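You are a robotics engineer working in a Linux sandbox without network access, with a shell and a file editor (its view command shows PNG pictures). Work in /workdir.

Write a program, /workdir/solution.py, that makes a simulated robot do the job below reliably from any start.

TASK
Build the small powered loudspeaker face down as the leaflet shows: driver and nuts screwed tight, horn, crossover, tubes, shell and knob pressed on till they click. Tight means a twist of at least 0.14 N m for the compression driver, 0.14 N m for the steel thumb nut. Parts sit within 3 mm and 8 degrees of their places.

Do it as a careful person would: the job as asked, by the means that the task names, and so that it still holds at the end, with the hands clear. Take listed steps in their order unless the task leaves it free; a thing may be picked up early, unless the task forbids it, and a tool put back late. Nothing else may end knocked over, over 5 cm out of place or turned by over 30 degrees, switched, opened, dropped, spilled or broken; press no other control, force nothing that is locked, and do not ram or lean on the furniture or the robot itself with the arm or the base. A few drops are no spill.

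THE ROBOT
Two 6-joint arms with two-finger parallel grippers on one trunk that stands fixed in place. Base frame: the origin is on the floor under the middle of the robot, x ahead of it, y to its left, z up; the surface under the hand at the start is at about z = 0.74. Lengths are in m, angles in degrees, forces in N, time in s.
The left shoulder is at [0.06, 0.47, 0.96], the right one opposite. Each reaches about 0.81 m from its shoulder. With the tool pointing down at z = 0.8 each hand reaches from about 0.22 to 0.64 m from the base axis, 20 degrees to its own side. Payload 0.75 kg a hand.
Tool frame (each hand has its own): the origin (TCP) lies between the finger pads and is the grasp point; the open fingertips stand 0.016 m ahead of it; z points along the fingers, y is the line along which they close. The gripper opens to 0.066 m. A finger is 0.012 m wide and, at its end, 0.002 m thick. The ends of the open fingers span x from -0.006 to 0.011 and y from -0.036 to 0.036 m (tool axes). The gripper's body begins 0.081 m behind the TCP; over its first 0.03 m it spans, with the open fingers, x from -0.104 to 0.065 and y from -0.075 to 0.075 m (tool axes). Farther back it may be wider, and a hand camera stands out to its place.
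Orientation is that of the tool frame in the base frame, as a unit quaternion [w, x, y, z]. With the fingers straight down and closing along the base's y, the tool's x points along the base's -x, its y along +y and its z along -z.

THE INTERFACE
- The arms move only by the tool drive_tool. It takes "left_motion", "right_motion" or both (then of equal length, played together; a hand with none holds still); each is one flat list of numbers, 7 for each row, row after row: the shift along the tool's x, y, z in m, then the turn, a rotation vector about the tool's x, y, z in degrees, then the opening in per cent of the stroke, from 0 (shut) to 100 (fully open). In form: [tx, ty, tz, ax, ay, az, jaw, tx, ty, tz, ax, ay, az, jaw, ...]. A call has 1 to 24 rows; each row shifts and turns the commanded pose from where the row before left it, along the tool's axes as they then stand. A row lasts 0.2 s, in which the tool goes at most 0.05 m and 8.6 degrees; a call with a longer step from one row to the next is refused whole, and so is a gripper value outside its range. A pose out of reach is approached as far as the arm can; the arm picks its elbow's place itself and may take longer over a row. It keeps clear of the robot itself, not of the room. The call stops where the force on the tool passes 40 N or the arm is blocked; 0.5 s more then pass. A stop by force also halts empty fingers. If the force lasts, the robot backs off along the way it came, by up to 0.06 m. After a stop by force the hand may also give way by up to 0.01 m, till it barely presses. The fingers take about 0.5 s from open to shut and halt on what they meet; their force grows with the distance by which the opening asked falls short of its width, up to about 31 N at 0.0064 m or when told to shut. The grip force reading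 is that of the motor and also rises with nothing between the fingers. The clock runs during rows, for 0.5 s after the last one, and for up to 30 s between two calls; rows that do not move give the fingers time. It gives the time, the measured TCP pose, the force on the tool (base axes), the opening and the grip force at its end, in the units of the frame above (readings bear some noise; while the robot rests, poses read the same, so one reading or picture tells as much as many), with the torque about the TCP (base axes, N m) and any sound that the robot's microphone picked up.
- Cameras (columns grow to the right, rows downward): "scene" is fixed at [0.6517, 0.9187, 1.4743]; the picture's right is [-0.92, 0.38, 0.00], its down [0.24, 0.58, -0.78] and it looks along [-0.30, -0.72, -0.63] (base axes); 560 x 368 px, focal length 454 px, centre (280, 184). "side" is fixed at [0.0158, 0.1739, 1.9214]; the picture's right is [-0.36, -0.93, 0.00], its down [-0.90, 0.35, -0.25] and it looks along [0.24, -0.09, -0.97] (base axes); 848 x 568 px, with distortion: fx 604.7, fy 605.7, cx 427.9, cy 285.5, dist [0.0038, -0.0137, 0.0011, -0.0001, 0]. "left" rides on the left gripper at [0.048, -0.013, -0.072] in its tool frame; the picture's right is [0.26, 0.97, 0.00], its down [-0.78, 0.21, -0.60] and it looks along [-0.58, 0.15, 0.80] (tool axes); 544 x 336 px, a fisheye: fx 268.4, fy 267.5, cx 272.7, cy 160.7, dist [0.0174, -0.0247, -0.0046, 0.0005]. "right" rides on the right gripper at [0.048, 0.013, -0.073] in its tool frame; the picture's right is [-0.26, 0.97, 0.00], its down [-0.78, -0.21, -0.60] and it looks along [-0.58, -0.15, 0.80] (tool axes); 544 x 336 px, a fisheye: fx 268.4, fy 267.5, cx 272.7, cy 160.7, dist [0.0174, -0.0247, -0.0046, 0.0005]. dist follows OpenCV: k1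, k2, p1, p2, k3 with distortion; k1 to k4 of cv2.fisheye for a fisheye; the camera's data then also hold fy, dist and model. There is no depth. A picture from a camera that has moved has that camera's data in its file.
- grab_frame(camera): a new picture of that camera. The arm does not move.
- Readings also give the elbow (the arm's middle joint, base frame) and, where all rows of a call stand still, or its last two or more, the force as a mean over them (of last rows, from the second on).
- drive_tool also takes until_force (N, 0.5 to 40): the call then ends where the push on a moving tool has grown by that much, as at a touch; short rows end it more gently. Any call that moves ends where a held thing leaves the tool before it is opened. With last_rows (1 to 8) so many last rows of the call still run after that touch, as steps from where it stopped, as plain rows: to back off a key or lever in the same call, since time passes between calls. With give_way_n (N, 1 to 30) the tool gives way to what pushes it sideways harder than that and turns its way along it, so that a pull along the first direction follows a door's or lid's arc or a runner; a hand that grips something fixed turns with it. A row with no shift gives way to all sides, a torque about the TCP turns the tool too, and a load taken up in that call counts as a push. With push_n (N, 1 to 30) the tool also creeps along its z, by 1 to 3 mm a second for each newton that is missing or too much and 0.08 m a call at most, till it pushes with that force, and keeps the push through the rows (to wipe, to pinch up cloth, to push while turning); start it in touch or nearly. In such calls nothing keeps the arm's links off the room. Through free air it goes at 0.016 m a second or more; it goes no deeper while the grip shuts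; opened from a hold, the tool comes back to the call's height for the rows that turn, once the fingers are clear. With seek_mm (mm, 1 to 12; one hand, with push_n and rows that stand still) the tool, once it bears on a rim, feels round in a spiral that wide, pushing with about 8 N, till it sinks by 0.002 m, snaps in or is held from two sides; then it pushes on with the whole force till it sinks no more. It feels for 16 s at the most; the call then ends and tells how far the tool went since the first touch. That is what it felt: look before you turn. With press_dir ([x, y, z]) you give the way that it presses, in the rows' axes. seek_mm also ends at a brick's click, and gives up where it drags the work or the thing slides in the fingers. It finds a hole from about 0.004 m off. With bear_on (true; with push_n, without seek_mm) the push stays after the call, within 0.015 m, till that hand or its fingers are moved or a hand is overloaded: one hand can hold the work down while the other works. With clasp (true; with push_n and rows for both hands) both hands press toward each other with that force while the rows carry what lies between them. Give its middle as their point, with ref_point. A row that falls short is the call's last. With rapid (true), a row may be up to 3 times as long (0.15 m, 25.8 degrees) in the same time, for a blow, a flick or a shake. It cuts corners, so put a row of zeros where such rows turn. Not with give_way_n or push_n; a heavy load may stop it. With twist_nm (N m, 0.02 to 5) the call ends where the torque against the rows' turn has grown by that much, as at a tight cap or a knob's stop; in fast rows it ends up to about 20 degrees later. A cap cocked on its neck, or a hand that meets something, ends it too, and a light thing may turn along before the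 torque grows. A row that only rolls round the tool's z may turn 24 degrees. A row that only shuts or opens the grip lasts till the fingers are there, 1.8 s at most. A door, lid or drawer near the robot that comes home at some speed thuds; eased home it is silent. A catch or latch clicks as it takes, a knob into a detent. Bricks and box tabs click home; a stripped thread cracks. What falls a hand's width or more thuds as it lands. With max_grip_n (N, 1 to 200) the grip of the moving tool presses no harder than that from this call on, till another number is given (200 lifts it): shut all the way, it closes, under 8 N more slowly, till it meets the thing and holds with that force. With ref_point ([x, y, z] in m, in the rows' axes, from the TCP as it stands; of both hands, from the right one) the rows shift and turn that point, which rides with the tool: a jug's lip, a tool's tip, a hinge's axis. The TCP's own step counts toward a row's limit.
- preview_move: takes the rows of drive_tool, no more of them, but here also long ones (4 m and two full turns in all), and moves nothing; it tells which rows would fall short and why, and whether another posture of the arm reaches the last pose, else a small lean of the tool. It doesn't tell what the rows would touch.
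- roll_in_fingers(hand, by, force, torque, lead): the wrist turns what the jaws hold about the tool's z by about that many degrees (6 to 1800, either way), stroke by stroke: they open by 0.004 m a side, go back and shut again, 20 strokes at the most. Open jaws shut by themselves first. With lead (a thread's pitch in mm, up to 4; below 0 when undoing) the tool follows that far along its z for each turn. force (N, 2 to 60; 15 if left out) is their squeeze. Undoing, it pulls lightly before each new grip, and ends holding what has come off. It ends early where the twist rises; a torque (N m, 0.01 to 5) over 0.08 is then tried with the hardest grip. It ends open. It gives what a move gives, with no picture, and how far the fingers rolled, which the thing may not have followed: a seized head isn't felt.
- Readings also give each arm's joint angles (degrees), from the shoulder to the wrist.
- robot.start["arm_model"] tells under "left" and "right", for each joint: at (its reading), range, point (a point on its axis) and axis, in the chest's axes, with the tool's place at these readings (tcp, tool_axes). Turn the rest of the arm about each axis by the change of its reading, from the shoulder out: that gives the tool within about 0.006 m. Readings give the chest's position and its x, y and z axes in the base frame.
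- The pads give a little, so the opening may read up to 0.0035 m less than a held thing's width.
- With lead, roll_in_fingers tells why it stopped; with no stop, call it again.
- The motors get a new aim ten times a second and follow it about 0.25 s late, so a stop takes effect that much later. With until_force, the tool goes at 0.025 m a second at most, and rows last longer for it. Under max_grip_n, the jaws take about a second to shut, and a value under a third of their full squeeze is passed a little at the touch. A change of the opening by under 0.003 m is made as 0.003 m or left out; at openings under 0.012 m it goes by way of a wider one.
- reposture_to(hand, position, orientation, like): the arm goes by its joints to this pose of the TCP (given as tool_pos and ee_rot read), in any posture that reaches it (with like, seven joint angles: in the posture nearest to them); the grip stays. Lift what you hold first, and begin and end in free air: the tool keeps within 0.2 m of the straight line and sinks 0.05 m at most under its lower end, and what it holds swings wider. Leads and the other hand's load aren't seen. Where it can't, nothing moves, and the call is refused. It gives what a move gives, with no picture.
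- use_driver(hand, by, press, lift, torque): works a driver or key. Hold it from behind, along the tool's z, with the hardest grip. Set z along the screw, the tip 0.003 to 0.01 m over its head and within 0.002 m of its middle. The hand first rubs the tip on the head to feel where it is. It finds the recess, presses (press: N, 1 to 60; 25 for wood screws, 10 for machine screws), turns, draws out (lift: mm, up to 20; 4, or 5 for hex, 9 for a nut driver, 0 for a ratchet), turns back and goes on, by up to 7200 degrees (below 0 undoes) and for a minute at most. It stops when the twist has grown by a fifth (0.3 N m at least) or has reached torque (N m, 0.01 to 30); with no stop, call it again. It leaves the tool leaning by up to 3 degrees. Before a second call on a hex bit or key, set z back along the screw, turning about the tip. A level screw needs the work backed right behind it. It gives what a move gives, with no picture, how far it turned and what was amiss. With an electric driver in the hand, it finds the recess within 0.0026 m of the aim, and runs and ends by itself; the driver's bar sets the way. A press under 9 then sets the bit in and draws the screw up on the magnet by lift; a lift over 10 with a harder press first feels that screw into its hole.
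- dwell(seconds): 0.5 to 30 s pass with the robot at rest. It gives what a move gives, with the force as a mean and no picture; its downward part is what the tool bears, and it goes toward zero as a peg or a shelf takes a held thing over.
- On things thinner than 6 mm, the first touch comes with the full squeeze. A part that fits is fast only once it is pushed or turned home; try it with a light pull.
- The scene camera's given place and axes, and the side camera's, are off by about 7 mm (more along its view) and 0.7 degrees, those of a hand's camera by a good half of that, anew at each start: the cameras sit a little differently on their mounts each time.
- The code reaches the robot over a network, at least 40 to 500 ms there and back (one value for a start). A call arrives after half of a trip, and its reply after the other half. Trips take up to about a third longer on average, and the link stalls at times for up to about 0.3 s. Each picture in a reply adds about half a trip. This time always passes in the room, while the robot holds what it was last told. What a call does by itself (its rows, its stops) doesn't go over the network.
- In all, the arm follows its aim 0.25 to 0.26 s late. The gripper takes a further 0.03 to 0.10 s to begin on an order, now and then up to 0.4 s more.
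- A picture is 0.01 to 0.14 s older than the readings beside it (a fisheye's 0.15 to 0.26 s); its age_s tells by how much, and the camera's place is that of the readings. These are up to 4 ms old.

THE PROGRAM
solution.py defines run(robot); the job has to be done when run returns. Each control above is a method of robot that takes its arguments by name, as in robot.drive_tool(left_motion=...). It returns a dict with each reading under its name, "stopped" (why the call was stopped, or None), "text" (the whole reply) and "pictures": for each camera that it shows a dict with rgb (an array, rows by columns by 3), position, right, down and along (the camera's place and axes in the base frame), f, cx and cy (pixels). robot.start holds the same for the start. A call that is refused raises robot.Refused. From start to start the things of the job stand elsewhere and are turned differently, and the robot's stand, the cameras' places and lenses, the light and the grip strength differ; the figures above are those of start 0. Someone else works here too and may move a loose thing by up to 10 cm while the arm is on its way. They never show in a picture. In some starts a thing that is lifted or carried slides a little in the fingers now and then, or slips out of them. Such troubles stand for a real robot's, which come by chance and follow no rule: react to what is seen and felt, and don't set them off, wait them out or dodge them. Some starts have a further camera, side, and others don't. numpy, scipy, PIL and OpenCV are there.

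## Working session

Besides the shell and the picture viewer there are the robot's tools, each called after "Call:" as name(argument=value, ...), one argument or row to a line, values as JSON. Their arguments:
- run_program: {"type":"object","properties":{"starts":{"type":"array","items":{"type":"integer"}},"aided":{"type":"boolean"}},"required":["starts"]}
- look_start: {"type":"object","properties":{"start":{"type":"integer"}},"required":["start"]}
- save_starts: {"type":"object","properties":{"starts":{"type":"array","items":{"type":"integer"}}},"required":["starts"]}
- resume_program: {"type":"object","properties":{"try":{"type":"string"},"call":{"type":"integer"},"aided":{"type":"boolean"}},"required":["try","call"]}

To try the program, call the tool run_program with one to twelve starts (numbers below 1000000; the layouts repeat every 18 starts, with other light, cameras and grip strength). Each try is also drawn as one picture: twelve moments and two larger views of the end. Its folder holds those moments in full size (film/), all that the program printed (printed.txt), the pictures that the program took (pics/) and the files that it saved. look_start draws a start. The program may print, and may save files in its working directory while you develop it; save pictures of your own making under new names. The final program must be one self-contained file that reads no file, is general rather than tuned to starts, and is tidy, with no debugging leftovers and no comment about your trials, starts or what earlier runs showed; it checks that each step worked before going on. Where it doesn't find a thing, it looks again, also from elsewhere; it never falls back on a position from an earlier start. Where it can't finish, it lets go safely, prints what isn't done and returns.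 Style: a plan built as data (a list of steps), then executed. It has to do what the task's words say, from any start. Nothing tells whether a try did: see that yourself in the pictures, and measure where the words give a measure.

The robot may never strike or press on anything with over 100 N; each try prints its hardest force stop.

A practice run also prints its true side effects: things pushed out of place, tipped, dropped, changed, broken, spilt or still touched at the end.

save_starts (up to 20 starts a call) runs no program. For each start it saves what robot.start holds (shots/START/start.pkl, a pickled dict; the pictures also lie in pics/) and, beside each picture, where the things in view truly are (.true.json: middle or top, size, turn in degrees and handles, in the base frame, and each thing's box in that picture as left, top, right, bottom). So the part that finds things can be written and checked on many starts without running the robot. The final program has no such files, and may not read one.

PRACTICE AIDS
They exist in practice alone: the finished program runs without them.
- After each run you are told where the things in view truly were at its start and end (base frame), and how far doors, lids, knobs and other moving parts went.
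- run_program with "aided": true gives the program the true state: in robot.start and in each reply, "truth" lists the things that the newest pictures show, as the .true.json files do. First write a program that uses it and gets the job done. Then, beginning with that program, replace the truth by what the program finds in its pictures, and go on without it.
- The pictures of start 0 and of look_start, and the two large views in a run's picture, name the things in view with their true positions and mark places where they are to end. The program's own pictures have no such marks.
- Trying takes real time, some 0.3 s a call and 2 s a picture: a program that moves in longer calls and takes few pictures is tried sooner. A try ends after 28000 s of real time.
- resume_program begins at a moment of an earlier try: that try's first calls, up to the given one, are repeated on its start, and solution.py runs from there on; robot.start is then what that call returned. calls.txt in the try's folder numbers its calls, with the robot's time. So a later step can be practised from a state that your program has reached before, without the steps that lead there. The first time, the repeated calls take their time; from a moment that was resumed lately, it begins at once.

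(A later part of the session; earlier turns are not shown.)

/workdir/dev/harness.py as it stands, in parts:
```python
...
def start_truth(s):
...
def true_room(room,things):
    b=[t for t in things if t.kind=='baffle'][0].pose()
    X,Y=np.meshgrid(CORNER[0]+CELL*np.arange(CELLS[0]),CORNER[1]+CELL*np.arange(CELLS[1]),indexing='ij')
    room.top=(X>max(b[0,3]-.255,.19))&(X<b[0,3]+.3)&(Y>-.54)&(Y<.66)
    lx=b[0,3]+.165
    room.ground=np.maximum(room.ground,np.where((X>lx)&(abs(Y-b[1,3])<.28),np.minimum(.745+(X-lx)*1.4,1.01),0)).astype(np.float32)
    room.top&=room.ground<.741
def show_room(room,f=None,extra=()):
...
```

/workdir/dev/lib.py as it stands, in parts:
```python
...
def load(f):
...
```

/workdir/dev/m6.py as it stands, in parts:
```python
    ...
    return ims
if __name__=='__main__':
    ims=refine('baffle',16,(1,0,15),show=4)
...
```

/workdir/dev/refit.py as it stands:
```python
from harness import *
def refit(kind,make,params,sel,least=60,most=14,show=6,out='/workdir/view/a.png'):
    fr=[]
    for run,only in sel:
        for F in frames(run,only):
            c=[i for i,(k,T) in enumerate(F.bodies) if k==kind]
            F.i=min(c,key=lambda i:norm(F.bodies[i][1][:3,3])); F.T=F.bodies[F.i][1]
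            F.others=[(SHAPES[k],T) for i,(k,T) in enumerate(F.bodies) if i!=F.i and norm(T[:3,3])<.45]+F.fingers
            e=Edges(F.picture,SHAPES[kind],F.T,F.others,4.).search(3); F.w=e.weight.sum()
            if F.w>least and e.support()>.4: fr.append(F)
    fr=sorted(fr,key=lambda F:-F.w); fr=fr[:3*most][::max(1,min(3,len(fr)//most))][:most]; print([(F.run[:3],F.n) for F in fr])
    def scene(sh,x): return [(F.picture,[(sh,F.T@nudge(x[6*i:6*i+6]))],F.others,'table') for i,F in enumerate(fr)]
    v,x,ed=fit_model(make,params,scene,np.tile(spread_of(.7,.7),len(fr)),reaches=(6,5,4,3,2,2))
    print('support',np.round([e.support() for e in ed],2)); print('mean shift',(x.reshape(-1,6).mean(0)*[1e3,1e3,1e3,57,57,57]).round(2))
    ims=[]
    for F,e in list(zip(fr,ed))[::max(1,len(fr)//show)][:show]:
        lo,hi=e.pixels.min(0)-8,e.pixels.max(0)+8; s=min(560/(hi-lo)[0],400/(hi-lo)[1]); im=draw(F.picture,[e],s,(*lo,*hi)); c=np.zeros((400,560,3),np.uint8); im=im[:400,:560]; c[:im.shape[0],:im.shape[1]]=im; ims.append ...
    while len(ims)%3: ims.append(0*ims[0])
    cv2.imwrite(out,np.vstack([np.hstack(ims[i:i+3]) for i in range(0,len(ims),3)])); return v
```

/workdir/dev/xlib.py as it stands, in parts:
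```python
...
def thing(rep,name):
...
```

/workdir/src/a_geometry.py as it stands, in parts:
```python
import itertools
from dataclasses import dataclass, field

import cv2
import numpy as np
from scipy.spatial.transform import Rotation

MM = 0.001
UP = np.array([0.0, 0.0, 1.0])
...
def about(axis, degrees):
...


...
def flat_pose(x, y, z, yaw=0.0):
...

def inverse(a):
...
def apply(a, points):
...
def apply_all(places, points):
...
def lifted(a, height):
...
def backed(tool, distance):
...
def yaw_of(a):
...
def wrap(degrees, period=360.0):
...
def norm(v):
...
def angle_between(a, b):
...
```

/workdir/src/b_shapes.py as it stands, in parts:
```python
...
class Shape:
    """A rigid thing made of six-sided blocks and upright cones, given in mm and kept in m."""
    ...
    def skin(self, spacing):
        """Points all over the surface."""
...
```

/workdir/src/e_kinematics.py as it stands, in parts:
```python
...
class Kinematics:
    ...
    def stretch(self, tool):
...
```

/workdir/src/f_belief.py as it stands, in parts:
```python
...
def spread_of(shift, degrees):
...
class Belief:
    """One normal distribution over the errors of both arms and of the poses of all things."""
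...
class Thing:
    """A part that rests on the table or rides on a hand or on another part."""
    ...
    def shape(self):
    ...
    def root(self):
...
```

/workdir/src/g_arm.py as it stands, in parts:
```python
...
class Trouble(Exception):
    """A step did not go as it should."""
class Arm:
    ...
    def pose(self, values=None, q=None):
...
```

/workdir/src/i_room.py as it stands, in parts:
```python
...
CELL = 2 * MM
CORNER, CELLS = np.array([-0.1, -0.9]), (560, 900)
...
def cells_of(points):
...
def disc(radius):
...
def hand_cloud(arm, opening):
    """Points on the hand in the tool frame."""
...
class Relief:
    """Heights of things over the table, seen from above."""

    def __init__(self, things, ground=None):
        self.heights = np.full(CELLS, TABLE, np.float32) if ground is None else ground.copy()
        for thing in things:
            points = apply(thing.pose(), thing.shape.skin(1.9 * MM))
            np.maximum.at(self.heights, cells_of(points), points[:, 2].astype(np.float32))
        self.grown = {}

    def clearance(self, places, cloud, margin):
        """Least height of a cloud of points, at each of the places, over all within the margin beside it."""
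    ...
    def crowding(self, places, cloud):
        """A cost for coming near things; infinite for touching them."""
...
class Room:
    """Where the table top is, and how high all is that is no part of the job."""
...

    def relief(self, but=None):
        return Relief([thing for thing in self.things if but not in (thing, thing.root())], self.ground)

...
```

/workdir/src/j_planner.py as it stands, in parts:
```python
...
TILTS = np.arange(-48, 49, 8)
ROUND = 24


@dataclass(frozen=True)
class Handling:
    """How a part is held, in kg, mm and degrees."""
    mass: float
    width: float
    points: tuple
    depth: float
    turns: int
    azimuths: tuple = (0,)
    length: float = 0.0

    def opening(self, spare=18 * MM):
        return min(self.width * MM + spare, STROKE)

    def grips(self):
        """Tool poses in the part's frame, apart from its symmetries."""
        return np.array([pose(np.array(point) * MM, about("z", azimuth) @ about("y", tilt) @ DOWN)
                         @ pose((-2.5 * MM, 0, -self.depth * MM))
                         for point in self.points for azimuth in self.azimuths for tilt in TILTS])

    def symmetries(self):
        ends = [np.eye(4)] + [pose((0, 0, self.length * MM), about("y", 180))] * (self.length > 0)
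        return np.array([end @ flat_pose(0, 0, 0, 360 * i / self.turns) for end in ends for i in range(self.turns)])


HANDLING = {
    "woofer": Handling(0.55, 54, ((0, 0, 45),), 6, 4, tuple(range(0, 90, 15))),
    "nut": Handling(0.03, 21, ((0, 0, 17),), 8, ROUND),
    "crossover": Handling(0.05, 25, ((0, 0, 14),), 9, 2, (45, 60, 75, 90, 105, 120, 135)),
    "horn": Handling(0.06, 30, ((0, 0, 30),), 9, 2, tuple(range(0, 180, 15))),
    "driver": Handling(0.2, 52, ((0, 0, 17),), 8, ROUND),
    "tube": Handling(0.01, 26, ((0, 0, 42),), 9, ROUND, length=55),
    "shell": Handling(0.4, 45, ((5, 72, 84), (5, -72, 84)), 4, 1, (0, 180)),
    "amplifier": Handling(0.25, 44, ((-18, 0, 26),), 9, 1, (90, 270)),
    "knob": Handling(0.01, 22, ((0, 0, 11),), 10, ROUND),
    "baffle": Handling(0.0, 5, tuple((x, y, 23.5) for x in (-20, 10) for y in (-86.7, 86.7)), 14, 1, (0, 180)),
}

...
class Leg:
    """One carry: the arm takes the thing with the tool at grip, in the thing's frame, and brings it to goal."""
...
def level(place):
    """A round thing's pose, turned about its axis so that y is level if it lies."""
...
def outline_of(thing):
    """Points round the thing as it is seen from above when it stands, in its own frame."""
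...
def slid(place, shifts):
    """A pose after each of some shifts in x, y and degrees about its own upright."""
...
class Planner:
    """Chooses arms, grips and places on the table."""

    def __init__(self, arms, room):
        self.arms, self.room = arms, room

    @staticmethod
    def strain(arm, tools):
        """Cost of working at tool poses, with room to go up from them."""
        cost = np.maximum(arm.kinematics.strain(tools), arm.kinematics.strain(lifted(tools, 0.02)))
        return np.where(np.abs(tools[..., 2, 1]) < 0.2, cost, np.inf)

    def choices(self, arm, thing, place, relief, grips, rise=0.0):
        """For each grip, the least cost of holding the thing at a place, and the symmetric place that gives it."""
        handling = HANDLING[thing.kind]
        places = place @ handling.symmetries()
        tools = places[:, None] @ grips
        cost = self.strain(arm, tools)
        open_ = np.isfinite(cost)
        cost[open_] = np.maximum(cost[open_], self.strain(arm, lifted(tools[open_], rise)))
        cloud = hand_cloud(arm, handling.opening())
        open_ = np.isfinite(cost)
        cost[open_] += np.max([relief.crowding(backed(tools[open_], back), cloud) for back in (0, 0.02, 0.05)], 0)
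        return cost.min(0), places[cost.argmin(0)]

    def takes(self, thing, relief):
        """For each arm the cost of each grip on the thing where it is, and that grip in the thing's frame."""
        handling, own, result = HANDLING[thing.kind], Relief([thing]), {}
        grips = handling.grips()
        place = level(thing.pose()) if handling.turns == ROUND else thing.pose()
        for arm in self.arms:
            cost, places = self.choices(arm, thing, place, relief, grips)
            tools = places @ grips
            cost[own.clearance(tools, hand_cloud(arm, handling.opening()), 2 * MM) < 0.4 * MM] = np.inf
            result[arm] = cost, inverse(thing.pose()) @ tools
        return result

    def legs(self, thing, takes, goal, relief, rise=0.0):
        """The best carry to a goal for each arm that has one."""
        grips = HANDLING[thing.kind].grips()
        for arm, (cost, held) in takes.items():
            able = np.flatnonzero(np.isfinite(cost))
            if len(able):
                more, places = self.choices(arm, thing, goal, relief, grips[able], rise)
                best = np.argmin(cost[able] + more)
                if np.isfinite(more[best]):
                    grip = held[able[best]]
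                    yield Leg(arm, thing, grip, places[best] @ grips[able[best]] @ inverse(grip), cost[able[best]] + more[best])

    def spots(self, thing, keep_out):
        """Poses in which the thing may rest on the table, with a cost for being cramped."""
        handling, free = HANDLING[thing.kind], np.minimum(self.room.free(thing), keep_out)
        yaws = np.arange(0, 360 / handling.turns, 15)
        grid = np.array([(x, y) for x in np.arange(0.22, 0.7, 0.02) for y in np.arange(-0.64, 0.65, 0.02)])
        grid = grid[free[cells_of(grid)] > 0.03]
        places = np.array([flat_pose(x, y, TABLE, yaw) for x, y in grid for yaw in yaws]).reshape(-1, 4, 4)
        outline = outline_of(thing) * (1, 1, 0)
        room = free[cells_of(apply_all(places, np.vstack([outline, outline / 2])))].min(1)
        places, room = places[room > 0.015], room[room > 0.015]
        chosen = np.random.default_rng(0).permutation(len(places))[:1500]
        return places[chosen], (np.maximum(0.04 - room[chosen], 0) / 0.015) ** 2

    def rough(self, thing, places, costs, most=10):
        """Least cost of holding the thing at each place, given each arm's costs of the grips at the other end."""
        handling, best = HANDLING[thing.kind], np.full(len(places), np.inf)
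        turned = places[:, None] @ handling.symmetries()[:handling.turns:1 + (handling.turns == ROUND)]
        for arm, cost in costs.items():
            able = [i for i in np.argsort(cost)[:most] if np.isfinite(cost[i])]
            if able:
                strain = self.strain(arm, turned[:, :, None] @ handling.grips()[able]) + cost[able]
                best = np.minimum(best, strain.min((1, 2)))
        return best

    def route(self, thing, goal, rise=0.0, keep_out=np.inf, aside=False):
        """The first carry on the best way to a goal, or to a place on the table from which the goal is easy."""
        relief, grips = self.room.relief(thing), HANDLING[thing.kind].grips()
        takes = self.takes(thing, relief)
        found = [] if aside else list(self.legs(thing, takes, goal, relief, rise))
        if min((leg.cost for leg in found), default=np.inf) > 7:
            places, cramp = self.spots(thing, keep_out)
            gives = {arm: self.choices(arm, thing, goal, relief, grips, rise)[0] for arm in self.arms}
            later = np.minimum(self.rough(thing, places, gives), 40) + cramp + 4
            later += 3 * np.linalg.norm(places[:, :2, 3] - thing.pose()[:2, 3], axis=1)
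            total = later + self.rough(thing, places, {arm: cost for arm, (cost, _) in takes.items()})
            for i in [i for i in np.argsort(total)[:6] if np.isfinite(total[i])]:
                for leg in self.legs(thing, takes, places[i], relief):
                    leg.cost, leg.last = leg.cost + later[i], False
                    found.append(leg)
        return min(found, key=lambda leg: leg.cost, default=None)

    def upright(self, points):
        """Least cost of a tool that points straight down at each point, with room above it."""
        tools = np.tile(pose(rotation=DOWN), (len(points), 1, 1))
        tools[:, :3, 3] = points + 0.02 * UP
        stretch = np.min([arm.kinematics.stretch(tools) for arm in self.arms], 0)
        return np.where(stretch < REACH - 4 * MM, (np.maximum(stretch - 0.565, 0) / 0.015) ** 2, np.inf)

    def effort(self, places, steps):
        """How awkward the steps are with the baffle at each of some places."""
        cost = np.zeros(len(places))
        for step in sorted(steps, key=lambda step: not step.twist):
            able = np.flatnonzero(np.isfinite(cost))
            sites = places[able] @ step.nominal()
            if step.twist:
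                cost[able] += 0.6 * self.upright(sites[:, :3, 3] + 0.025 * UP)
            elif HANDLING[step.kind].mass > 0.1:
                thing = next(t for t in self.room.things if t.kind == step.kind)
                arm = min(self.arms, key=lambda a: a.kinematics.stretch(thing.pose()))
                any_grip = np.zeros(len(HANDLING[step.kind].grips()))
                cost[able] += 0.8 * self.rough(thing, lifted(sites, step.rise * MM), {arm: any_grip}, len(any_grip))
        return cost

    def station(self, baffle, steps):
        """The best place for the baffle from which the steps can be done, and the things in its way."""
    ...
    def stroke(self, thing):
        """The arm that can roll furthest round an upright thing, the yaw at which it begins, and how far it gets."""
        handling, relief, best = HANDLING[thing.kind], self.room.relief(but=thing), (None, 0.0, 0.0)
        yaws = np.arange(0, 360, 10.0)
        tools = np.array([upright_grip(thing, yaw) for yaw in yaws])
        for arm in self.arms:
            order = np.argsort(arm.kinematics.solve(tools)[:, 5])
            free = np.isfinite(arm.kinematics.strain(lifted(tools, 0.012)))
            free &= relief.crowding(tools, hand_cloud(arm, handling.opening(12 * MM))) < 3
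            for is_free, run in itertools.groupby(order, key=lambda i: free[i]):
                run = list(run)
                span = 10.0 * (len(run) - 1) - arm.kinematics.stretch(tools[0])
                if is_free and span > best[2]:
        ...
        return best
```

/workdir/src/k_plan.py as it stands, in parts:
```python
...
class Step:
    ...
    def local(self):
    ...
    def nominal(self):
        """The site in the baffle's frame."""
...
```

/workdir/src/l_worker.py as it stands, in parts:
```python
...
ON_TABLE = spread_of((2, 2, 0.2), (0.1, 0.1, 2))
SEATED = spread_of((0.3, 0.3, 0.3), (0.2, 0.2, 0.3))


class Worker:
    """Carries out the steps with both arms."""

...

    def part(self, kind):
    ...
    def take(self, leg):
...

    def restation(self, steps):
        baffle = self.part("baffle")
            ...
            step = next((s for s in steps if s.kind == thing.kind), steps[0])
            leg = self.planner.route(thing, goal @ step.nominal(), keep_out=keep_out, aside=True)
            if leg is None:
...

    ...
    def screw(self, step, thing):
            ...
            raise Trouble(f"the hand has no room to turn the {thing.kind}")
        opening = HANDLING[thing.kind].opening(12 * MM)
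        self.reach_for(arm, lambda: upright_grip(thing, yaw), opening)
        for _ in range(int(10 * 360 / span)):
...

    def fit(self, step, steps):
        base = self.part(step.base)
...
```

```bash
cd /workdir/dev; cat > p3.py <<'E'
from harness import *
class Fake: pass
for s in range(18):
    r=Fake(); r.start=pickle.load(open(f'/workdir/shots/{s}/start.pkl','rb'))
    B=Belief(); arms=[Arm(r,B,h) for h in('left','right')]
    things=[Thing(B,k,T,spread_of(1,1)) for k,T in start_truth(s)]
    room=Room(things); true_room(room,things); P=Planner(arms,room); out=[]
    for t in things:
        if t.kind=='tube': continue
        c=min(c.min() for c,g in P.takes(t,room.relief(t)).values())
        if c>3: out.append((t.kind,round(float(c),1)))
    t=[t for t in things if t.kind=='amplifier'][0]; k=arms[1].kinematics; p=apply(t.pose(),(-.018,0,0))-k.shoulder
    res=[]
    for roll in(0,6,12,18):
        g=np.concatenate([HANDLING['amplifier'].grips()@pose(rotation=about('x',sg*roll)) for sg in(-1,1)]); res.append(k.stretch(t.pose()@g).min())
    print(s,'amp dist %.3f rel yaw %.0f'%(np.hypot(*p[:2]),wrap(yaw_of(t.pose())-np.degrees(np.arctan2(p[1],p[0])),180)),np.round(res,3),out)
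E
python3 p3.py
```

```text
0 amp dist 0.361 rel yaw -3 [0.361 0.34  0.319 0.299] [('nut', inf)]
1 amp dist 0.488 rel yaw -25 [0.447 0.427 0.407 0.389] []
2 amp dist 0.603 rel yaw 1 [0.603 0.582 0.562 0.541] [('amplifier', inf)]
3 amp dist 0.533 rel yaw -79 [0.384 0.38  0.379 0.381] []
4 amp dist 0.514 rel yaw -31 [0.456 0.437 0.418 0.4  ] []
5 amp dist 0.660 rel yaw -41 [0.572 0.554 0.538 0.524] [('amplifier', inf)]
6 amp dist 0.588 rel yaw -90 [0.435 0.436 0.44  0.446] []
7 amp dist 0.564 rel yaw -61 [0.437 0.425 0.415 0.408] []
8 amp dist 0.539 rel yaw -2 [0.538 0.517 0.497 0.476] []
9 amp dist 0.631 rel yaw 21 [0.596 0.576 0.556 0.537] [('amplifier', inf), ('nut', inf)]
10 amp dist 0.460 rel yaw -60 [0.339 0.326 0.315 0.307] []
11 amp dist 0.490 rel yaw 30 [0.436 0.416 0.397 0.38 ] []
12 amp dist 0.544 rel yaw -69 [0.405 0.397 0.39  0.387] []
13 amp dist 0.432 rel yaw -88 [0.281 0.282 0.286 0.293] [('crossover', 4.1)]
14 amp dist 0.545 rel yaw 44 [0.454 0.437 0.421 0.407] []
15 amp dist 0.527 rel yaw 77 [0.381 0.375 0.373 0.374] []
16 amp dist 0.512 rel yaw 8 [0.507 0.486 0.465 0.445] []
17 amp dist 0.492 rel yaw -9 [0.486 0.465 0.444 0.424] []
```

```bash
cd /workdir; python3 - <<'E'
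f='src/j_planner.py'; s=open(f).read()
a=s.index('TILTS ='); b=s.index('@dataclass\nclass Leg')
s=s[:a]+'''ROUND = 24
STEEPEST = 51
STOPOVER = 4.0
HAND_CORNERS = np.array([(-104, 0, -81), (60, 0, -63), (75, 0, -83), (-1.6, 0, 22), (8.5, 0, 22)]) * MM


@dataclass(frozen=True)
class Handling:
    """How a part is held, in kg, mm and degrees: at which points, how far down the fingers, and from where."""
    mass: float
    width: float
    points: tuple
    depth: float
    turns: int
    azimuths: tuple = (0,)
    tilt: int = 48
    slants: tuple = (0,)
    length: float = 0.0

    def opening(self, spare=18 * MM):
        return min(self.width * MM + spare, STROKE)

    @cached_property
    def grips(self):
        """Tool poses in the part's frame, apart from its symmetries."""
        return np.array([pose(np.array(point) * MM, about("z", azimuth) @ about("x", slant) @ about("y", tilt) @ DOWN)
                         @ pose((-2.5 * MM, 0, -(self.depth + 0.3 * abs(slant)) * MM))
                         for slant in self.slants for point in self.points for azimuth in self.azimuths
                         for tilt in range(-self.tilt, self.tilt + 1, 8)])

    @cached_property
    def symmetries(self):
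        ends = [np.eye(4)] + [pose((0, 0, self.length * MM), about("y", 180))] * (self.length > 0)
        return np.array([end @ flat_pose(0, 0, 0, 360 * i / self.turns) for end in ends for i in range(self.turns)])


HANDLING = {
    "woofer": Handling(0.55, 54, ((0, 0, 45),), 6, 4, tuple(range(0, 90, 15))),
    "nut": Handling(0.03, 21, ((0, 0, 17),), 8, ROUND, tilt=136),
    "crossover": Handling(0.05, 25, ((0, 0, 14),), 9, 2, (45, 60, 75, 90, 105, 120, 135)),
    "horn": Handling(0.06, 30, ((0, 0, 30),), 9, 2, tuple(range(0, 180, 15))),
    "driver": Handling(0.2, 52, ((0, 0, 17),), 8, ROUND),
    "tube": Handling(0.01, 26, ((0, 0, 40),), 9, ROUND, tilt=104, length=55),
    "shell": Handling(0.4, 45, ((5, 72, 84), (5, -72, 84)), 4, 1, (0, 180)),
    "amplifier": Handling(0.25, 44, ((-18, 0, 26),), 9, 1, (90, 270), slants=(0, -7, 7, -14, 14)),
    "knob": Handling(0.01, 22, ((0, 0, 11),), 10, ROUND, tilt=136),
    "baffle": Handling(0.0, 5, tuple((x, y, 24) for x in (-20, 10) for y in (-86.7, 86.7)), 13.5, 1, (0, 180)),
}


'''+s[b:]
a=s.index('    @staticmethod\n    def strain'); b=s.index('    def upright(')
s=s[:a]+'''    @staticmethod
    def strain(arm, tools, rise=0.0):
        """Cost of working at tool poses, with room to go up from them; with a rise, of joining parts there."""
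        upward, cost = tools[..., 2, :3], np.full(tools.shape[:-2], np.inf)
        able = (upward[..., 2] < -np.cos(np.radians(STEEPEST))) & (np.abs(upward[..., 1]) < (0.05 if rise else 0.25))
        able &= (upward @ HAND_CORNERS.T).min(-1) + tools[..., 2, 3] > TABLE + 6 * MM * (upward[..., 0] * 0 - 0.5)
        tools, upward = tools[able], upward[able]
        cost[able] = np.maximum(arm.kinematics.strain(tools), arm.kinematics.strain(lifted(tools, rise + 0.015)))
        cost[able] += 25 * np.abs(upward[:, 1]) + 4 * (rise > 0) * upward[:, 0] ** 2
        return cost

    def holds(self, arm, kind, places, rise=0.0):
        """Least cost of each grip on a part at each of the places, whatever is around."""
        handling = HANDLING[kind]
        return np.vstack([self.strain(arm, (some[:, None] @ handling.symmetries)[:, :, None] @ handling.grips, rise).min(1)
                          for some in np.array_split(places, len(places) // 100 + 1)])

    def choices(self, arm, kind, place, relief, wanted=True, rise=0.0):
        """For each wanted grip, the least cost of it on a part at a place, and the symmetric place that gives it."""
        handling = HANDLING[kind]
        places = place @ handling.symmetries
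        tools = places[:, None] @ handling.grips
        cost = np.where(wanted, self.strain(arm, tools, rise), np.inf)
        able, cloud = np.isfinite(cost), hand_cloud(arm, handling.opening())
        cost[able] += np.max([relief.crowding(backed(tools[able], back), cloud) for back in (0, 0.02, 0.05)], 0)
        return cost.min(0), places[cost.argmin(0)]

    def takes(self, thing, relief):
        """For each arm the cost of each grip on the thing where it is, and that grip in the thing's frame."""
        handling, own, result = HANDLING[thing.kind], Relief([thing]), {}
        for arm in self.arms:
            cost, places = self.choices(arm, thing.kind, level(thing.pose()), relief)
            tools = places @ handling.grips
            cost[own.clearance(tools, hand_cloud(arm, handling.opening()), 2 * MM) < 0.4 * MM] = np.inf
            result[arm] = cost, inverse(thing.pose()) @ tools
        return result

    def legs(self, thing, takes, goal, relief, rise=0.0):
        """The best carry to a goal for each arm that has one."""
        for arm, (cost, held) in takes.items():
            more, places = self.choices(arm, thing.kind, goal, relief, np.isfinite(cost), rise)
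            i = np.argmin(cost + more)
            if np.isfinite(more[i]):
                yield Leg(arm, thing, held[i], places[i] @ HANDLING[thing.kind].grips[i] @ inverse(held[i]), cost[i] + more[i])

    def spots(self, thing, keep_out):
        """Some poses in which the thing may rest on the table, with a cost for being cramped or far."""
        handling, free = HANDLING[thing.kind], np.minimum(self.room.free(thing), keep_out)
        grid = np.array(list(itertools.product(np.arange(0.22, 0.7, 0.015), np.arange(-0.63, 0.64, 0.015))))
        grid = grid[free[cells_of(grid)] > 0.03]
        rests = [flat_pose(0, 0, 0, yaw) for yaw in np.arange(0, 360 / handling.turns, 15)]
        if abs(thing.pose()[2, 2]) < 0.7 or thing.pose()[2, 2] < 0 == handling.length:
            lying = pose((-handling.points[0][2] * MM, 0, handling.width * MM / 2), about("y", 90))
            rests = 6 * rests + [flat_pose(0, 0, 0, yaw) @ lying for yaw in range(0, 360, 20)]
        pairs = self.chance.permutation(len(grid) * len(rests))[:12000]
        places = np.array(rests)[pairs % len(rests)]
        places[:, :3, 3] += np.c_[grid[pairs // len(rests)], np.full(len(pairs), TABLE)]
        outline = thing.shape.corners if handling.turns == ROUND else outline_of(thing)
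        room = free[cells_of(apply_all(places, np.vstack([outline, outline / 2])))].min(1)
        places, room = places[room > 0.015][:900], room[room > 0.015][:900]
        far = np.linalg.norm(places[:, :2, 3] - thing.pose()[:2, 3], axis=1)
        return places, (np.maximum(0.04 - room, 0) / 0.015) ** 2 + 2 * far

    def route(self, thing, goal, rise, keep_out=np.inf, aside=False):
        """The first carry on the best way to a goal, which may lead over places on the table; aside, it must."""
        kind, relief = thing.kind, self.room.relief(thing)
        takes = self.takes(thing, relief)
        found = [] if aside else list(self.legs(thing, takes, goal, relief, rise))
        if min((leg.cost for leg in found), default=np.inf) > 7:
            places, price = self.spots(thing, keep_out)
            holds = {arm: self.holds(arm, kind, places) for arm in self.arms}
            onward = {arm: self.holds(arm, kind, goal[None], rise)[0] if aside
                      else self.choices(arm, kind, goal, relief, rise=rise)[0] for arm in self.arms}
            for _ in range(3):
                later = np.min([(holds[arm] + onward[arm]).min(1) for arm in self.arms], 0) + price + STOPOVER
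                onward = {arm: np.vstack([onward[arm], holds[arm] + later[:, None]]).min(0) for arm in self.arms}
            total = np.min([(holds[arm] + takes[arm][0]).min(1) for arm in self.arms], 0)
            total += np.minimum(later, price + 60 if aside else np.inf)
            for i in [i for i in np.argsort(total)[:8] if np.isfinite(total[i])]:
                rest = min((self.choices(arm, kind, places[i], relief)[0] + onward[arm]).min() for arm in self.arms)
                for leg in self.legs(thing, takes, places[i], relief):
                    leg.cost, leg.last = leg.cost + min(rest, 60) + price[i] + STOPOVER, False
                    found.append(leg)
        return min(found, key=lambda leg: leg.cost, default=None)

'''+s[b:]
s=s.replace("able &= (upward @ HAND_CORNERS.T).min(-1) + tools[..., 2, 3] > TABLE + 6 * MM * (upward[..., 0] * 0 - 0.5)","able &= (upward @ HAND_CORNERS.T).min(-1) + tools[..., 2, 3] > TABLE + 6 * MM")
s=s.replace("(75, 0, -83), (-1.6, 0, 22), (8.5, 0, 22)]","(75, 0, -83), (-1.6, 0, 11), (8.5, 0, 11)]")
s=s.replace('''                any_grip = np.zeros(len(HANDLING[step.kind].grips()))
                cost[able] += 0.8 * self.rough(thing, lifted(sites, step.rise * MM), {arm: any_grip}, len(any_grip))
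''','''                cost[able] += 0.6 * self.holds(arm, step.kind, sites, step.rise * MM).min(1)
''')
s=s.replace("self.arms, self.room = arms, room","self.arms, self.room, self.chance = arms, room, np.random.default_rng(0)")
open(f,'w').write(s)
def sub(f,a,b,n=1):
    s=open(f).read(); assert a in s,(f,a); open(f,'w').write(s.replace(a,b,n))
sub('src/a_geometry.py','from dataclasses import dataclass, field\n','from dataclasses import dataclass\nfrom functools import cached_property\n')
sub('src/l_worker.py','goal @ step.nominal(), keep_out=keep_out, aside=True)','goal @ step.nominal(), step.rise * MM, keep_out, aside=True)')
sub('dev/harness.py','lx=b[0,3]+.165','lx=b[0,3]+.19')
sub('dev/harness.py','room.top=(X>max(b[0,3]-.255,.19))','room.top=(X>max(b[0,3]-.26,.19))')
E
cat > dev/p4.py <<'E'
"""dry run of the planner on all layouts"""
from harness import *
import harness; harness.log=lambda *a:None
class Fake: pass
def dry(s):
    r=Fake(); r.start=pickle.load(open(f'/workdir/shots/{s}/start.pkl','rb')); w=Worker(r); out=[]
    for k,T in start_truth(s): w.things.append(Thing(w.belief,k,T,spread_of(1,1)))
    true_room(w.room,w.things); ims=[]
    def tl(T): return '%.0f'%angle_between(-T[:3,2],UP)
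    def carry(leg):
        out.append(f"{leg.thing.kind[:3]}{leg.arm.hand[0].upper()}{tl(leg.thing.pose()@leg.grip)}/{tl(leg.goal@leg.grip)}{'' if leg.last else '>'}"); leg.thing.put(None,leg.goal,spread_of(1,1)); w.cur=leg.thing
    def seat(arm,step,site): w.cur.put(w.part(step.base),site,spread_of(1,1))
    def drag(b,goal):
        rl=w.room.relief(b); leg=min(w.planner.legs(b,w.planner.takes(b,rl),goal,rl),key=lambda l:l.cost); carry(leg); ims.append(show_room(w.room))
    w.carry,w.seat,w.drag=carry,seat,drag; t0=time.time()
    try:
        w.restation(PLAN)
        for i,st in enumerate(PLAN):
            t=w.fit(st,PLAN[i:])
            if t is None: out.append('LOOP'); break
            if st.twist: a,y,sp=w.planner.stroke(t); out.append(f'({a and a.hand[0]}{sp:.0f})')
    except Trouble as e: out.append('FAIL '+str(e))
    print(s,'%.0fs'%(time.time()-t0),' '.join(out),flush=True); return ims
if __name__=='__main__':
    from multiprocessing import Pool
    ims=sum(Pool(2).map(dry,list(map(int,sys.argv[1:])) or range(18),1),[])
    while len(ims)%4: ims.append(0*ims[0])
    cv2.imwrite('/workdir/view/a.png',cv2.resize(np.vstack([np.hstack(ims[i:i+4]) for i in range(0,len(ims),4)]),None,fx=.6,fy=.6,interpolation=cv2.INTER_AREA))
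E
cd dev; OMP_NUM_THREADS=1 OPENBLAS_NUM_THREADS=1 python3 p4.py
```

```text
1 23s nutL0/0> nutL16/16> bafL0/0 wooR24/24 nutL0/0 (l90) nutL0/0 (l69) croR8/8 horR0/0 driR0/0 (r319) tubR42/48 FAIL there is no way to bring the tube
0 32s horR0/0> nutL24/24> knoL0/0> bafL0/0 wooR24/24 nutL0/0 (l90) nutL8/8 (l69) croR24/24 horR0/0 driR0/0 (r329) tubR50/40 tubR2/2> tubR42/48> tubR0/0 sheL0/0 ampR24/24 FAIL there is no way to bring the nut
2 24s tubL2/2> nutL0/0> knoL0/0> bafL0/0 wooR32/32 nutL0/0 (l90) nutL0/0 (l69) croR8/8 horR0/0 driR0/0 (r329) tubL42/48 tubL2/2> tubL42/48> tubL8/8 sheL0/0 ampR7/7> ampR32/32 nutL0/0 (l330) nutL16/16 (r329) knoL8/8
3 23s tubL2/2> nutL0/0> bafL0/0 wooR24/24 nutL0/0 (l80) nutL8/8 (l69) croR8/8 horR0/0 driR0/0 (r329) tubL50/40> tubR16/16 tubR2/2> tubR50/40 sheL8/8 ampR0/0> ampR24/24 nutR24/24 (l319) nutR16/16 (r319) knoR16/16
5 28s tubR2/2> nutL0/0> nutL0/0> nutL0/0> nutL0/0> bafL16/16 wooR32/32 nutL0/0 (l80) nutL8/8 (l69) croR16/16 horR8/8 driR8/8 (r319) tubR42/48 tubR2/2> tubR50/40 sheL0/0 ampR33/33> ampR32/32 nutL0/0 (l329) nutL24/24 (r319) FAIL there is no way to bring the knob
4 40s nutL0/0> nutR0/0> knoL0/0> bafL0/0 wooR40/40 nutL0/0 (l80) nutL0/0 (l70) croR24/24 horR8/8 driR16/16 (l329) tubR42/48> tubL16/16 tubR42/48> tubR0/0 sheL0/0 ampR0/0> ampR40/40 nutL8/8 (l330) nutR16/16 (l329) knoL8/8
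6 23s wooR16/16> horR0/0> tubR2/2> nutL0/0> knoR16/16> bafL8/8 wooR8/8 nutL0/0 (l90) nutL8/8 (l69) croR0/0 horR0/0 driR0/0 (r329) tubR42/48> tubR16/16 tubR50/40 sheL16/16 ampR8/8> ampR8/8 nutL16/16 (l329) nutL32/32 (r329) knoR16/16
7 30s wooR32/32> horR0/0> driR16/16> tubR2/2> tubR10/10> nutL8/8> nutL0/0> nutL0/0> bafL0/0 wooR32/32 nutL0/0 (l80) nutL8/8 (l69) croR8/8 horR0/0 driR0/0 (r319) tubR42/48 tubR42/48 sheL0/0 ampR8/8> ampR24/24 nutL0/0 (l329) nutL24/24 (r319) FAIL there is no way to bring the knob
8 20s nutL0/0> bafL0/0 wooR24/24 nutL0/0 (l80) nutL8/8 (l69) croR8/8 horR0/0 driR0/0 (r319) tubR42/48 tubR42/48 sheL0/0 ampR24/24 FAIL there is no way to bring the nut
9 28s horR0/0> driL0/0> nutL16/16> nutL0/0> knoL0/0> bafL0/0 wooR32/32 nutL0/0 (l90) nutL0/0 (l79) croR8/8 horR0/0 driL8/8 (r329) tubR50/40 tubR42/48> tubR0/0 sheL0/0 FAIL there is no way to bring the amplifier
10 24s wooR8/8> driR16/16> nutL0/0> nutL0/0> bafL0/0 wooR24/24 nutL0/0 (l80) nutL8/8 (l59) croR8/8 horR0/0 driR0/0 (r329) tubR42/48> tubR16/16 tubR2/2> tubR42/48> tubR0/0 sheL8/8 ampR16/16 nutL0/0 (l319) FAIL there is no way to bring the nut
11 23s nutL0/0> bafL0/0 wooR32/32 nutL0/0 (l80) nutL8/8 (l69) croR8/8 horR0/0 driR0/0 (r319) tubR2/2> tubR42/48 tubR2/2> tubR42/48 sheL0/0 ampR24/24 nutR32/32 (l329) FAIL there is no way to bring the nut
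12 28s tubR2/2> nutL0/0> nutL0/0> nutL0/0> knoL0/0> bafL0/0 wooR32/32 nutL0/0 (l80) nutL0/0 (l69) croR8/8 horR0/0 driR0/0 (r329) tubR50/40 tubR2/2> tubR42/48> tubR0/0 sheL0/0 ampR32/32 nutL0/0 (l320) nutL8/8 (r329) knoL0/0
13 29s wooR8/8> horR0/0> nutL0/0> knoR0/0> bafL0/0 wooR8/8 nutL0/0 (l90) nutR0/0 (r79) croR32/32 horR0/0 driR0/0 (r320) tubR2/2> tubR50/40 tubR2/2> tubR42/48> tubR0/0 sheL8/8 ampR0/0 nutL8/8 (l329) nutL32/32 (r320) knoR16/16
14 27s tubR6/6> tubL42/48> nutL0/0> nutL0/0> bafL0/0 wooR24/24 nutL0/0 (l80) nutL0/0 (l69) croR8/8 horR0/0 driR0/0 (r329) tubL16/16 tubR42/48> tubR0/0 sheL0/0 ampR24/24 nutR32/32 (l320) FAIL there is no way to bring the nut
15 28s tubL2/2> nutL0/0> nutL0/0> bafL0/0 wooR32/32 nutL0/0 (l90) nutL0/0 (l69) croR8/8 horR0/0 driR0/0 (r329) tubR42/48 tubL2/2> tubL2/2> tubL42/48> tubL8/8 sheL0/0 ampR24/24 nutR32/32 (l320) FAIL there is no way to bring the nut
16 23s tubL2/2> nutL0/0> nutL24/24> bafL0/0 wooR24/24 nutL0/0 (l80) nutL0/0 (l59) croR8/8 horR0/0 driR0/0 (r319) tubR42/48> tubR16/16 tubL2/2> tubL50/40 sheL0/0 ampR16/16 nutL8/8 (l320) nutR24/24 (r319) knoR16/16
17 20s horR8/8> tubR42/48> nutL0/0> nutL0/0> nutL8/8> bafL0/0 wooR24/24 nutL0/0 (l80) nutL8/8 (l79) croR8/8 horR0/0 driR0/0 (r329) tubR8/8 tubR2/2> tubR50/40 sheL8/8 ampR16/16 nutL0/0 (l319) nutL24/24 (r319) knoR16/16
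```

```bash
cd /workdir; python3 - <<'E'
def sub(f,a,b,n=1):
    s=open(f).read(); assert a in s,(f,a); open(f,'w').write(s.replace(a,b,n))
f='src/i_room.py'
sub(f,'''    def __init__(self, things, ground=None):
        self.heights = np.full(CELLS, TABLE, np.float32) if ground is None else ground.copy()
        for thing in things:
            points = apply(thing.pose(), thing.shape.skin(1.9 * MM))
''','''    def __init__(self, bodies, ground=None):
        self.heights = np.full(CELLS, TABLE, np.float32) if ground is None else ground.copy()
        for shape, place in bodies:
            points = apply(place, shape.skin(1.9 * MM))
''')
s=open(f).read(); s=s[:s.index('    def relief(self, but=None):')]+'''    def relief(self, but=None, ghosts=()):
        """The relief without one thing, and with bodies that are yet to come."""
        return Relief([*((t.shape, t.pose()) for t in self.things if but not in (t, t.root())), *ghosts], self.ground)

    def free(self, relief):
        """Distance of each cell from all that is not bare table."""
        bare = self.top & (cv2.dilate(relief.heights, disc(CELL)) < TABLE + MM)
        return cv2.distanceTransform(bare.astype(np.uint8), cv2.DIST_L2, 5) * CELL
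'''
open(f,'w').write(s)
f='src/j_planner.py'
sub(f,'Relief([thing])','Relief([(thing.shape, thing.pose())])')
sub(f,'''    def spots(self, thing, keep_out):''','''    def spots(self, thing, relief):''')
sub(f,'np.minimum(self.room.free(thing), keep_out)','self.room.free(relief)')
sub(f,'''    def route(self, thing, goal, rise, keep_out=np.inf, aside=False):
        """The first carry on the best way to a goal, which may lead over places on the table; aside, it must."""
        kind, relief = thing.kind, self.room.relief(thing)
        takes = self.takes(thing, relief)
        found = [] if aside else list(self.legs(thing, takes, goal, relief, rise))
        if min((leg.cost for leg in found), default=np.inf) > 7:
            places, price = self.spots(thing, keep_out)
''','''    def route(self, thing, goal, rise, ghosts=()):
        """The first carry on the best way to a goal, which may lead over places on the table.

        With ghosts the thing is only put aside for now, where it can be taken when these bodies have come.
        """
        kind, relief, aside = thing.kind, self.room.relief(thing), bool(ghosts)
        takes = self.takes(thing, relief)
        found = [] if aside else list(self.legs(thing, takes, goal, relief, rise))
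        if min((leg.cost for leg in found), default=np.inf) > 7:
            then = self.room.relief(thing, ghosts) if aside else relief
            places, price = self.spots(thing, then)
''')
sub(f,'''            for i in [i for i in np.argsort(total)[:8] if np.isfinite(total[i])]:
                rest = min((self.choices(arm, kind, places[i], relief)[0] + onward[arm]).min() for arm in self.arms)
                for leg in self.legs(thing, takes, places[i], relief):
                    leg.cost, leg.last = leg.cost + min(rest, 60) + price[i] + STOPOVER, False
                    found.append(leg)
        return min(found, key=lambda leg: leg.cost, default=None)
''','''            for i in np.argsort(total)[:60]:
                if total[i] >= min((leg.cost - 1 for leg in found), default=np.inf):
                    break
                for leg in self.legs(thing, takes, places[i], relief):
                    rest = min((self.choices(arm, kind, places[i], then)[0] + onward[arm]).min() for arm in self.arms)
                    leg.cost, leg.last = leg.cost + min(rest, 60) + price[i] + STOPOVER, False
                    found.append(leg)
        return min(found, key=lambda leg: leg.cost, default=None)

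    def share_out(self, steps, baffle, ghosts=()):
        """For each step the loose thing that suits it, and the cost of bringing it there in one carry."""
        result = {}
        for kind in {step.kind for step in steps}:
            wanted = [step for step in steps if step.kind == kind]
            loose = [thing for thing in self.room.things if thing.kind == kind and not thing.parent]
            if len(loose) < len(wanted):
                raise Trouble(f"a {kind} is missing")
            takes = [self.takes(thing, self.room.relief(thing, ghosts)) for thing in loose]
            gives = [{arm: self.holds(arm, kind, (baffle @ step.nominal())[None], step.rise * MM)[0] for arm in self.arms}
                     for step in wanted]
            cost = np.array([[min(min((take[arm][0] + give[arm]).min() for arm in self.arms), 20) for take in takes]
                             for give in gives])
            result.update({wanted[i]: (loose[j], cost[i, j]) for i, j in zip(*linear_sum_assignment(cost))})
        return result
''')
sub(f,'''            free &= relief.crowding(tools, hand_cloud(arm, handling.opening(12 * MM))) < 3''','''            free &= np.isfinite(relief.crowding(tools, hand_cloud(arm, handling.opening(TURNING_SPARE))))''')
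sub(f,'STOPOVER = 4.0\n','STOPOVER = 4.0\nTURNING_SPARE = 8 * MM\n')
sub(f,'"nut": Handling(0.03, 21, ((0, 0, 17),), 8,','"nut": Handling(0.03, 21, ((0, 0, 17),), 9,')
sub('src/a_geometry.py','from scipy.spatial.transform','from scipy.optimize import linear_sum_assignment\nfrom scipy.spatial.transform')
f='src/l_worker.py'; s=open(f).read(); a=s.index('    def restation'); b=s.index('    def drag(')
s=s[:a]+'''    def put_aside(self, thing, step, baffle, ghosts):
        leg = self.planner.route(thing, baffle @ step.nominal(), step.rise * MM, ghosts)
        if leg is None:
            raise Trouble(f"there is no place to put the {thing.kind} aside")
        self.carry(leg)

    def restation(self, steps):
        """Slides the baffle to where the arms can do all that is left, after clearing its way."""
        baffle = self.part("baffle")
        goal, in_way = self.planner.station(baffle, steps)
        if goal is None:
            raise Trouble("there is no place for the baffle within reach")
        shift = np.r_[(goal - baffle.pose())[:2, 3], wrap(yaw_of(goal) - yaw_of(baffle.pose()))]
        swept = [(SWEPT, place) for place in slid(baffle.pose(), np.outer(np.linspace(0, 1, 5), shift))]
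        uses = {thing: step for step, (thing, _) in self.planner.share_out(steps, goal).items()}
        for thing in sorted(in_way, key=lambda t: norm(np.ptp(t.shape.corners, axis=0))):
            self.put_aside(thing, uses[thing], goal, swept + ghosts_of(steps[:steps.index(uses[thing])], goal))
        self.drag(baffle, goal)

    def make_ready(self, steps):
        """Moves those later parts that could not be brought any more once this step is done."""
        baffle = self.part("baffle").pose()
        ghosts, later = ghosts_of(steps[:1], baffle), [step for step in steps[1:] if HANDLING[step.kind].mass < 0.1]
        for step, (thing, cost) in self.planner.share_out(later, baffle, ghosts).items():
            if cost > 10:
                self.put_aside(thing, step, baffle, ghosts)

'''+s[b:]
a=s.index('    def fit(')
s=s[:a]+'''    def fit(self, steps):
        step, base = steps[0], self.part(steps[0].base)
        if step.kind == "shell":
            self.make_ready(steps)
        thing, _ = self.planner.share_out([s for s in steps if s.kind == step.kind], self.part("baffle").pose())[step]
        for _ in range(4):
            leg = self.planner.route(thing, base.pose() @ step.local(), step.rise * MM)
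            if leg is None:
                raise Trouble(f"there is no way to bring the {step.kind}")
            site = inverse(base.pose()) @ leg.goal
            self.carry(leg)
            if leg.last:
                self.seat(leg.arm, step, site)
                self.fitted[step] = thing
                return thing
'''
s=s.replace('''SEATED = ''','''SWEPT = Shape().box("wood", 0, 0, 300, 220, 0, 5)
SEATED = ''').replace('''class Worker:''','''def ghosts_of(steps, baffle):
    return [(SHAPES[step.kind], baffle @ step.nominal()) for step in steps]


class Worker:''').replace("opening = HANDLING[thing.kind].opening(12 * MM)\n        self.reach_for","opening = HANDLING[thing.kind].opening(TURNING_SPARE)\n        self.reach_for")
open(f,'w').write(s)
sub('dev/p4.py','t=w.fit(st,PLAN[i:])','t=w.fit(PLAN[i:])')
sub('dev/p4.py',"except Trouble as e: out.append('FAIL '+str(e))","except Trouble as e: out.append('FAIL '+str(e)); ims.append(show_room(w.room)); w.eyes.robot=w.arms[0].robot=w.arms[1].robot=w.carry=w.seat=w.drag=None; pickle.dump(w,open(f'/tmp/w{s}.pkl','wb'))")
sub('dev/p4.py',"carry(leg); ims.append(show_room(w.room))","carry(leg)")
sub('dev/p4.py',"    while len(ims)%4","    if not ims: sys.exit()\n    while len(ims)%4")
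E
cd dev; OMP_NUM_THREADS=1 OPENBLAS_NUM_THREADS=1 python3 p4.py | sed 's/croR[0-9/]* horR[0-9/]* //'
```

```text
1 10s nutL0/0> nutL16/16> bafL0/0 wooR24/24 nutL0/0 (l330) nutR24/24 (l319) driR0/0 (r319) FAIL there is no way to bring the tube
0 19s knoL0/0> nutR0/0> horR0/0> bafL0/0 wooR24/24 nutL40/40> nutL0/0 (l330) nutL0/0 (l229) driR0/0 (r329) tubR2/2> tubR42/48 tubR42/48> tubR0/0 sheL0/0 ampR24/24 nutL8/8 (l320) nutR0/0 (r329) knoL8/8
2 19s knoL0/0> nutR0/0> tubL18/18> bafL0/0 wooR32/32 nutL0/0 (l270) nutL0/0 (l159) driR0/0 (r329) tubL42/48 tubL2/2> tubL42/48> tubL8/8 sheL0/0 ampR7/7> ampR32/32 nutL0/0 (l330) nutR8/8 (r329) knoL8/8
3 17s nutL0/0> tubL2/2> bafL0/0 wooR24/24 nutR24/24 (l330) nutL8/8 (l329) driR0/0 (r329) tubL50/40> tubR16/16 tubR2/2> tubR50/40 sheL8/8 ampR0/0> ampR24/24 nutL0/0 (l319) nutR16/16 (r319) knoR16/16
4 20s knoL0/0> nutL0/0> nutR0/0> bafL0/0 wooR40/40 nutL0/0 (l320) nutL0/0 (l330) driR16/16 (l329) tubR42/48> tubR24/24 tubR42/48 sheL0/0 ampR0/0> ampR40/40 nutL0/0 (l330) nutR16/16 (l329) knoL0/0
5 17s nutL0/0> nutL0/0> nutL0/0> nutL0/0> tubR2/2> bafL16/16 wooR32/32 nutL0/0 (l330) nutL8/8 (l229) driR8/8 (r319) tubR2/2> tubR42/48 tubR50/40 knoR0/0> sheL0/0 ampR33/33> ampR32/32 nutL0/0 (l329) nutL24/24 (r319) knoR24/24
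6 8s knoR16/16> nutR24/24> tubR2/2> horR0/0> FAIL there is no place to put the woofer aside
7 33s nutL0/0> nutL8/8> nutL0/0> tubR2/2> tubR10/10> driR16/16> horR0/0> wooR32/32> bafL0/0 wooR32/32 nutL0/0 (l250) nutL8/8 (l329) driR0/0 (r319) tubR50/40 tubR42/48> tubR0/0 knoR0/0> sheL0/0 ampR8/8> ampR24/24 nutL0/0 (l329) nutL24/24 (r319) knoR16/16
8 40s nutL0/0> bafL0/0 wooR24/24 nutL0/0 (l320) nutL8/8 (l319) driR0/0 (r319) tubR50/40 tubR42/48> tubR0/0 knoL0/0> nutR0/0> sheL0/0 ampR24/24 nutL8/8 (l319) nutR8/8 (r319) knoL16/16
9 16s knoL0/0> nutR0/0> nutL0/0> driL0/0> horR0/0> bafL0/0 wooR32/32 nutL40/40> nutL0/0 (l320) nutL0/0 (l319) driL8/8 (r329) tubR50/40 tubR42/48> tubR0/0 sheL0/0 FAIL there is no way to bring the amplifier
10 34s nutL0/0> nutR0/0> driR16/16> wooR8/8> bafL0/0 wooR24/24 nutL0/0 (l330) nutL8/8 (l329) driR0/0 (r329) tubR2/2> tubR42/48> tubR16/16 tubR42/48 knoL0/0> nutR0/0> sheL8/8 ampR16/16 nutL8/8 (l319) nutR8/8 (r329) knoL24/24
11 37s nutL0/0> bafL0/0 wooR32/32 nutL0/0 (l320) nutL8/8 (l329) driR0/0 (r319) tubR2/2> tubR42/48 tubR2/2> tubR42/48 knoR0/0> sheL0/0 ampR24/24 nutL8/8 (l329) nutR8/8 (r319) knoR16/16
13 7s knoR0/0> nutR0/0> horR8/8> FAIL there is no place to put the woofer aside
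14 16s nutL0/0> nutL0/0> tubR6/6> tubL42/48> bafL0/0 wooR24/24 nutL0/0 (l330) nutL24/24 (l319) driR0/0 (r329) tubR50/40 tubL8/8 sheL0/0 ampR24/24 nutL8/8 (l320) nutR0/0 (r329) knoR24/24
12 34s knoL0/0> nutR8/8> nutL0/0> nutL8/8> tubR2/2> bafL0/0 wooR32/32 nutL8/8 (l330) nutL0/0 (l319) driR0/0 (r329) tubR2/2> tubR42/48 tubR42/48> tubR0/0 nutL0/0> sheL0/0 ampR32/32 nutL8/8 (l320) nutR8/8 (r329) knoL8/8
16 16s nutL0/0> nutR0/0> tubR42/48> bafL0/0 wooR24/24 nutR24/24 (l330) nutL0/0 (l329) driR0/0 (r319) tubR42/48> tubR16/16 tubR0/0 sheL0/0 ampR16/16 nutL16/16 (l320) nutR24/24 (r319) knoR16/16
15 25s nutL0/0> nutL8/8> tubL2/2> bafL0/0 wooR32/32 nutL0/0 (l110) nutL0/0 (l329) driR0/0 (r329) tubL42/48 tubR42/48> tubR0/0 knoR8/8> sheL0/0 ampR24/24 nutL8/8 (l320) nutR8/8 (r329) knoR16/16
17 17s nutL0/0> nutL0/0> nutR0/0> tubR2/2> horR8/8> bafL0/0 wooR24/24 nutL0/0 (l330) nutL8/8 (l329) driR0/0 (r329) tubR2/2> tubR42/48 tubR42/48> tubR0/0 sheL8/8 ampR16/16 nutL16/16 (l319) nutR8/8 (r319) knoR16/16
```

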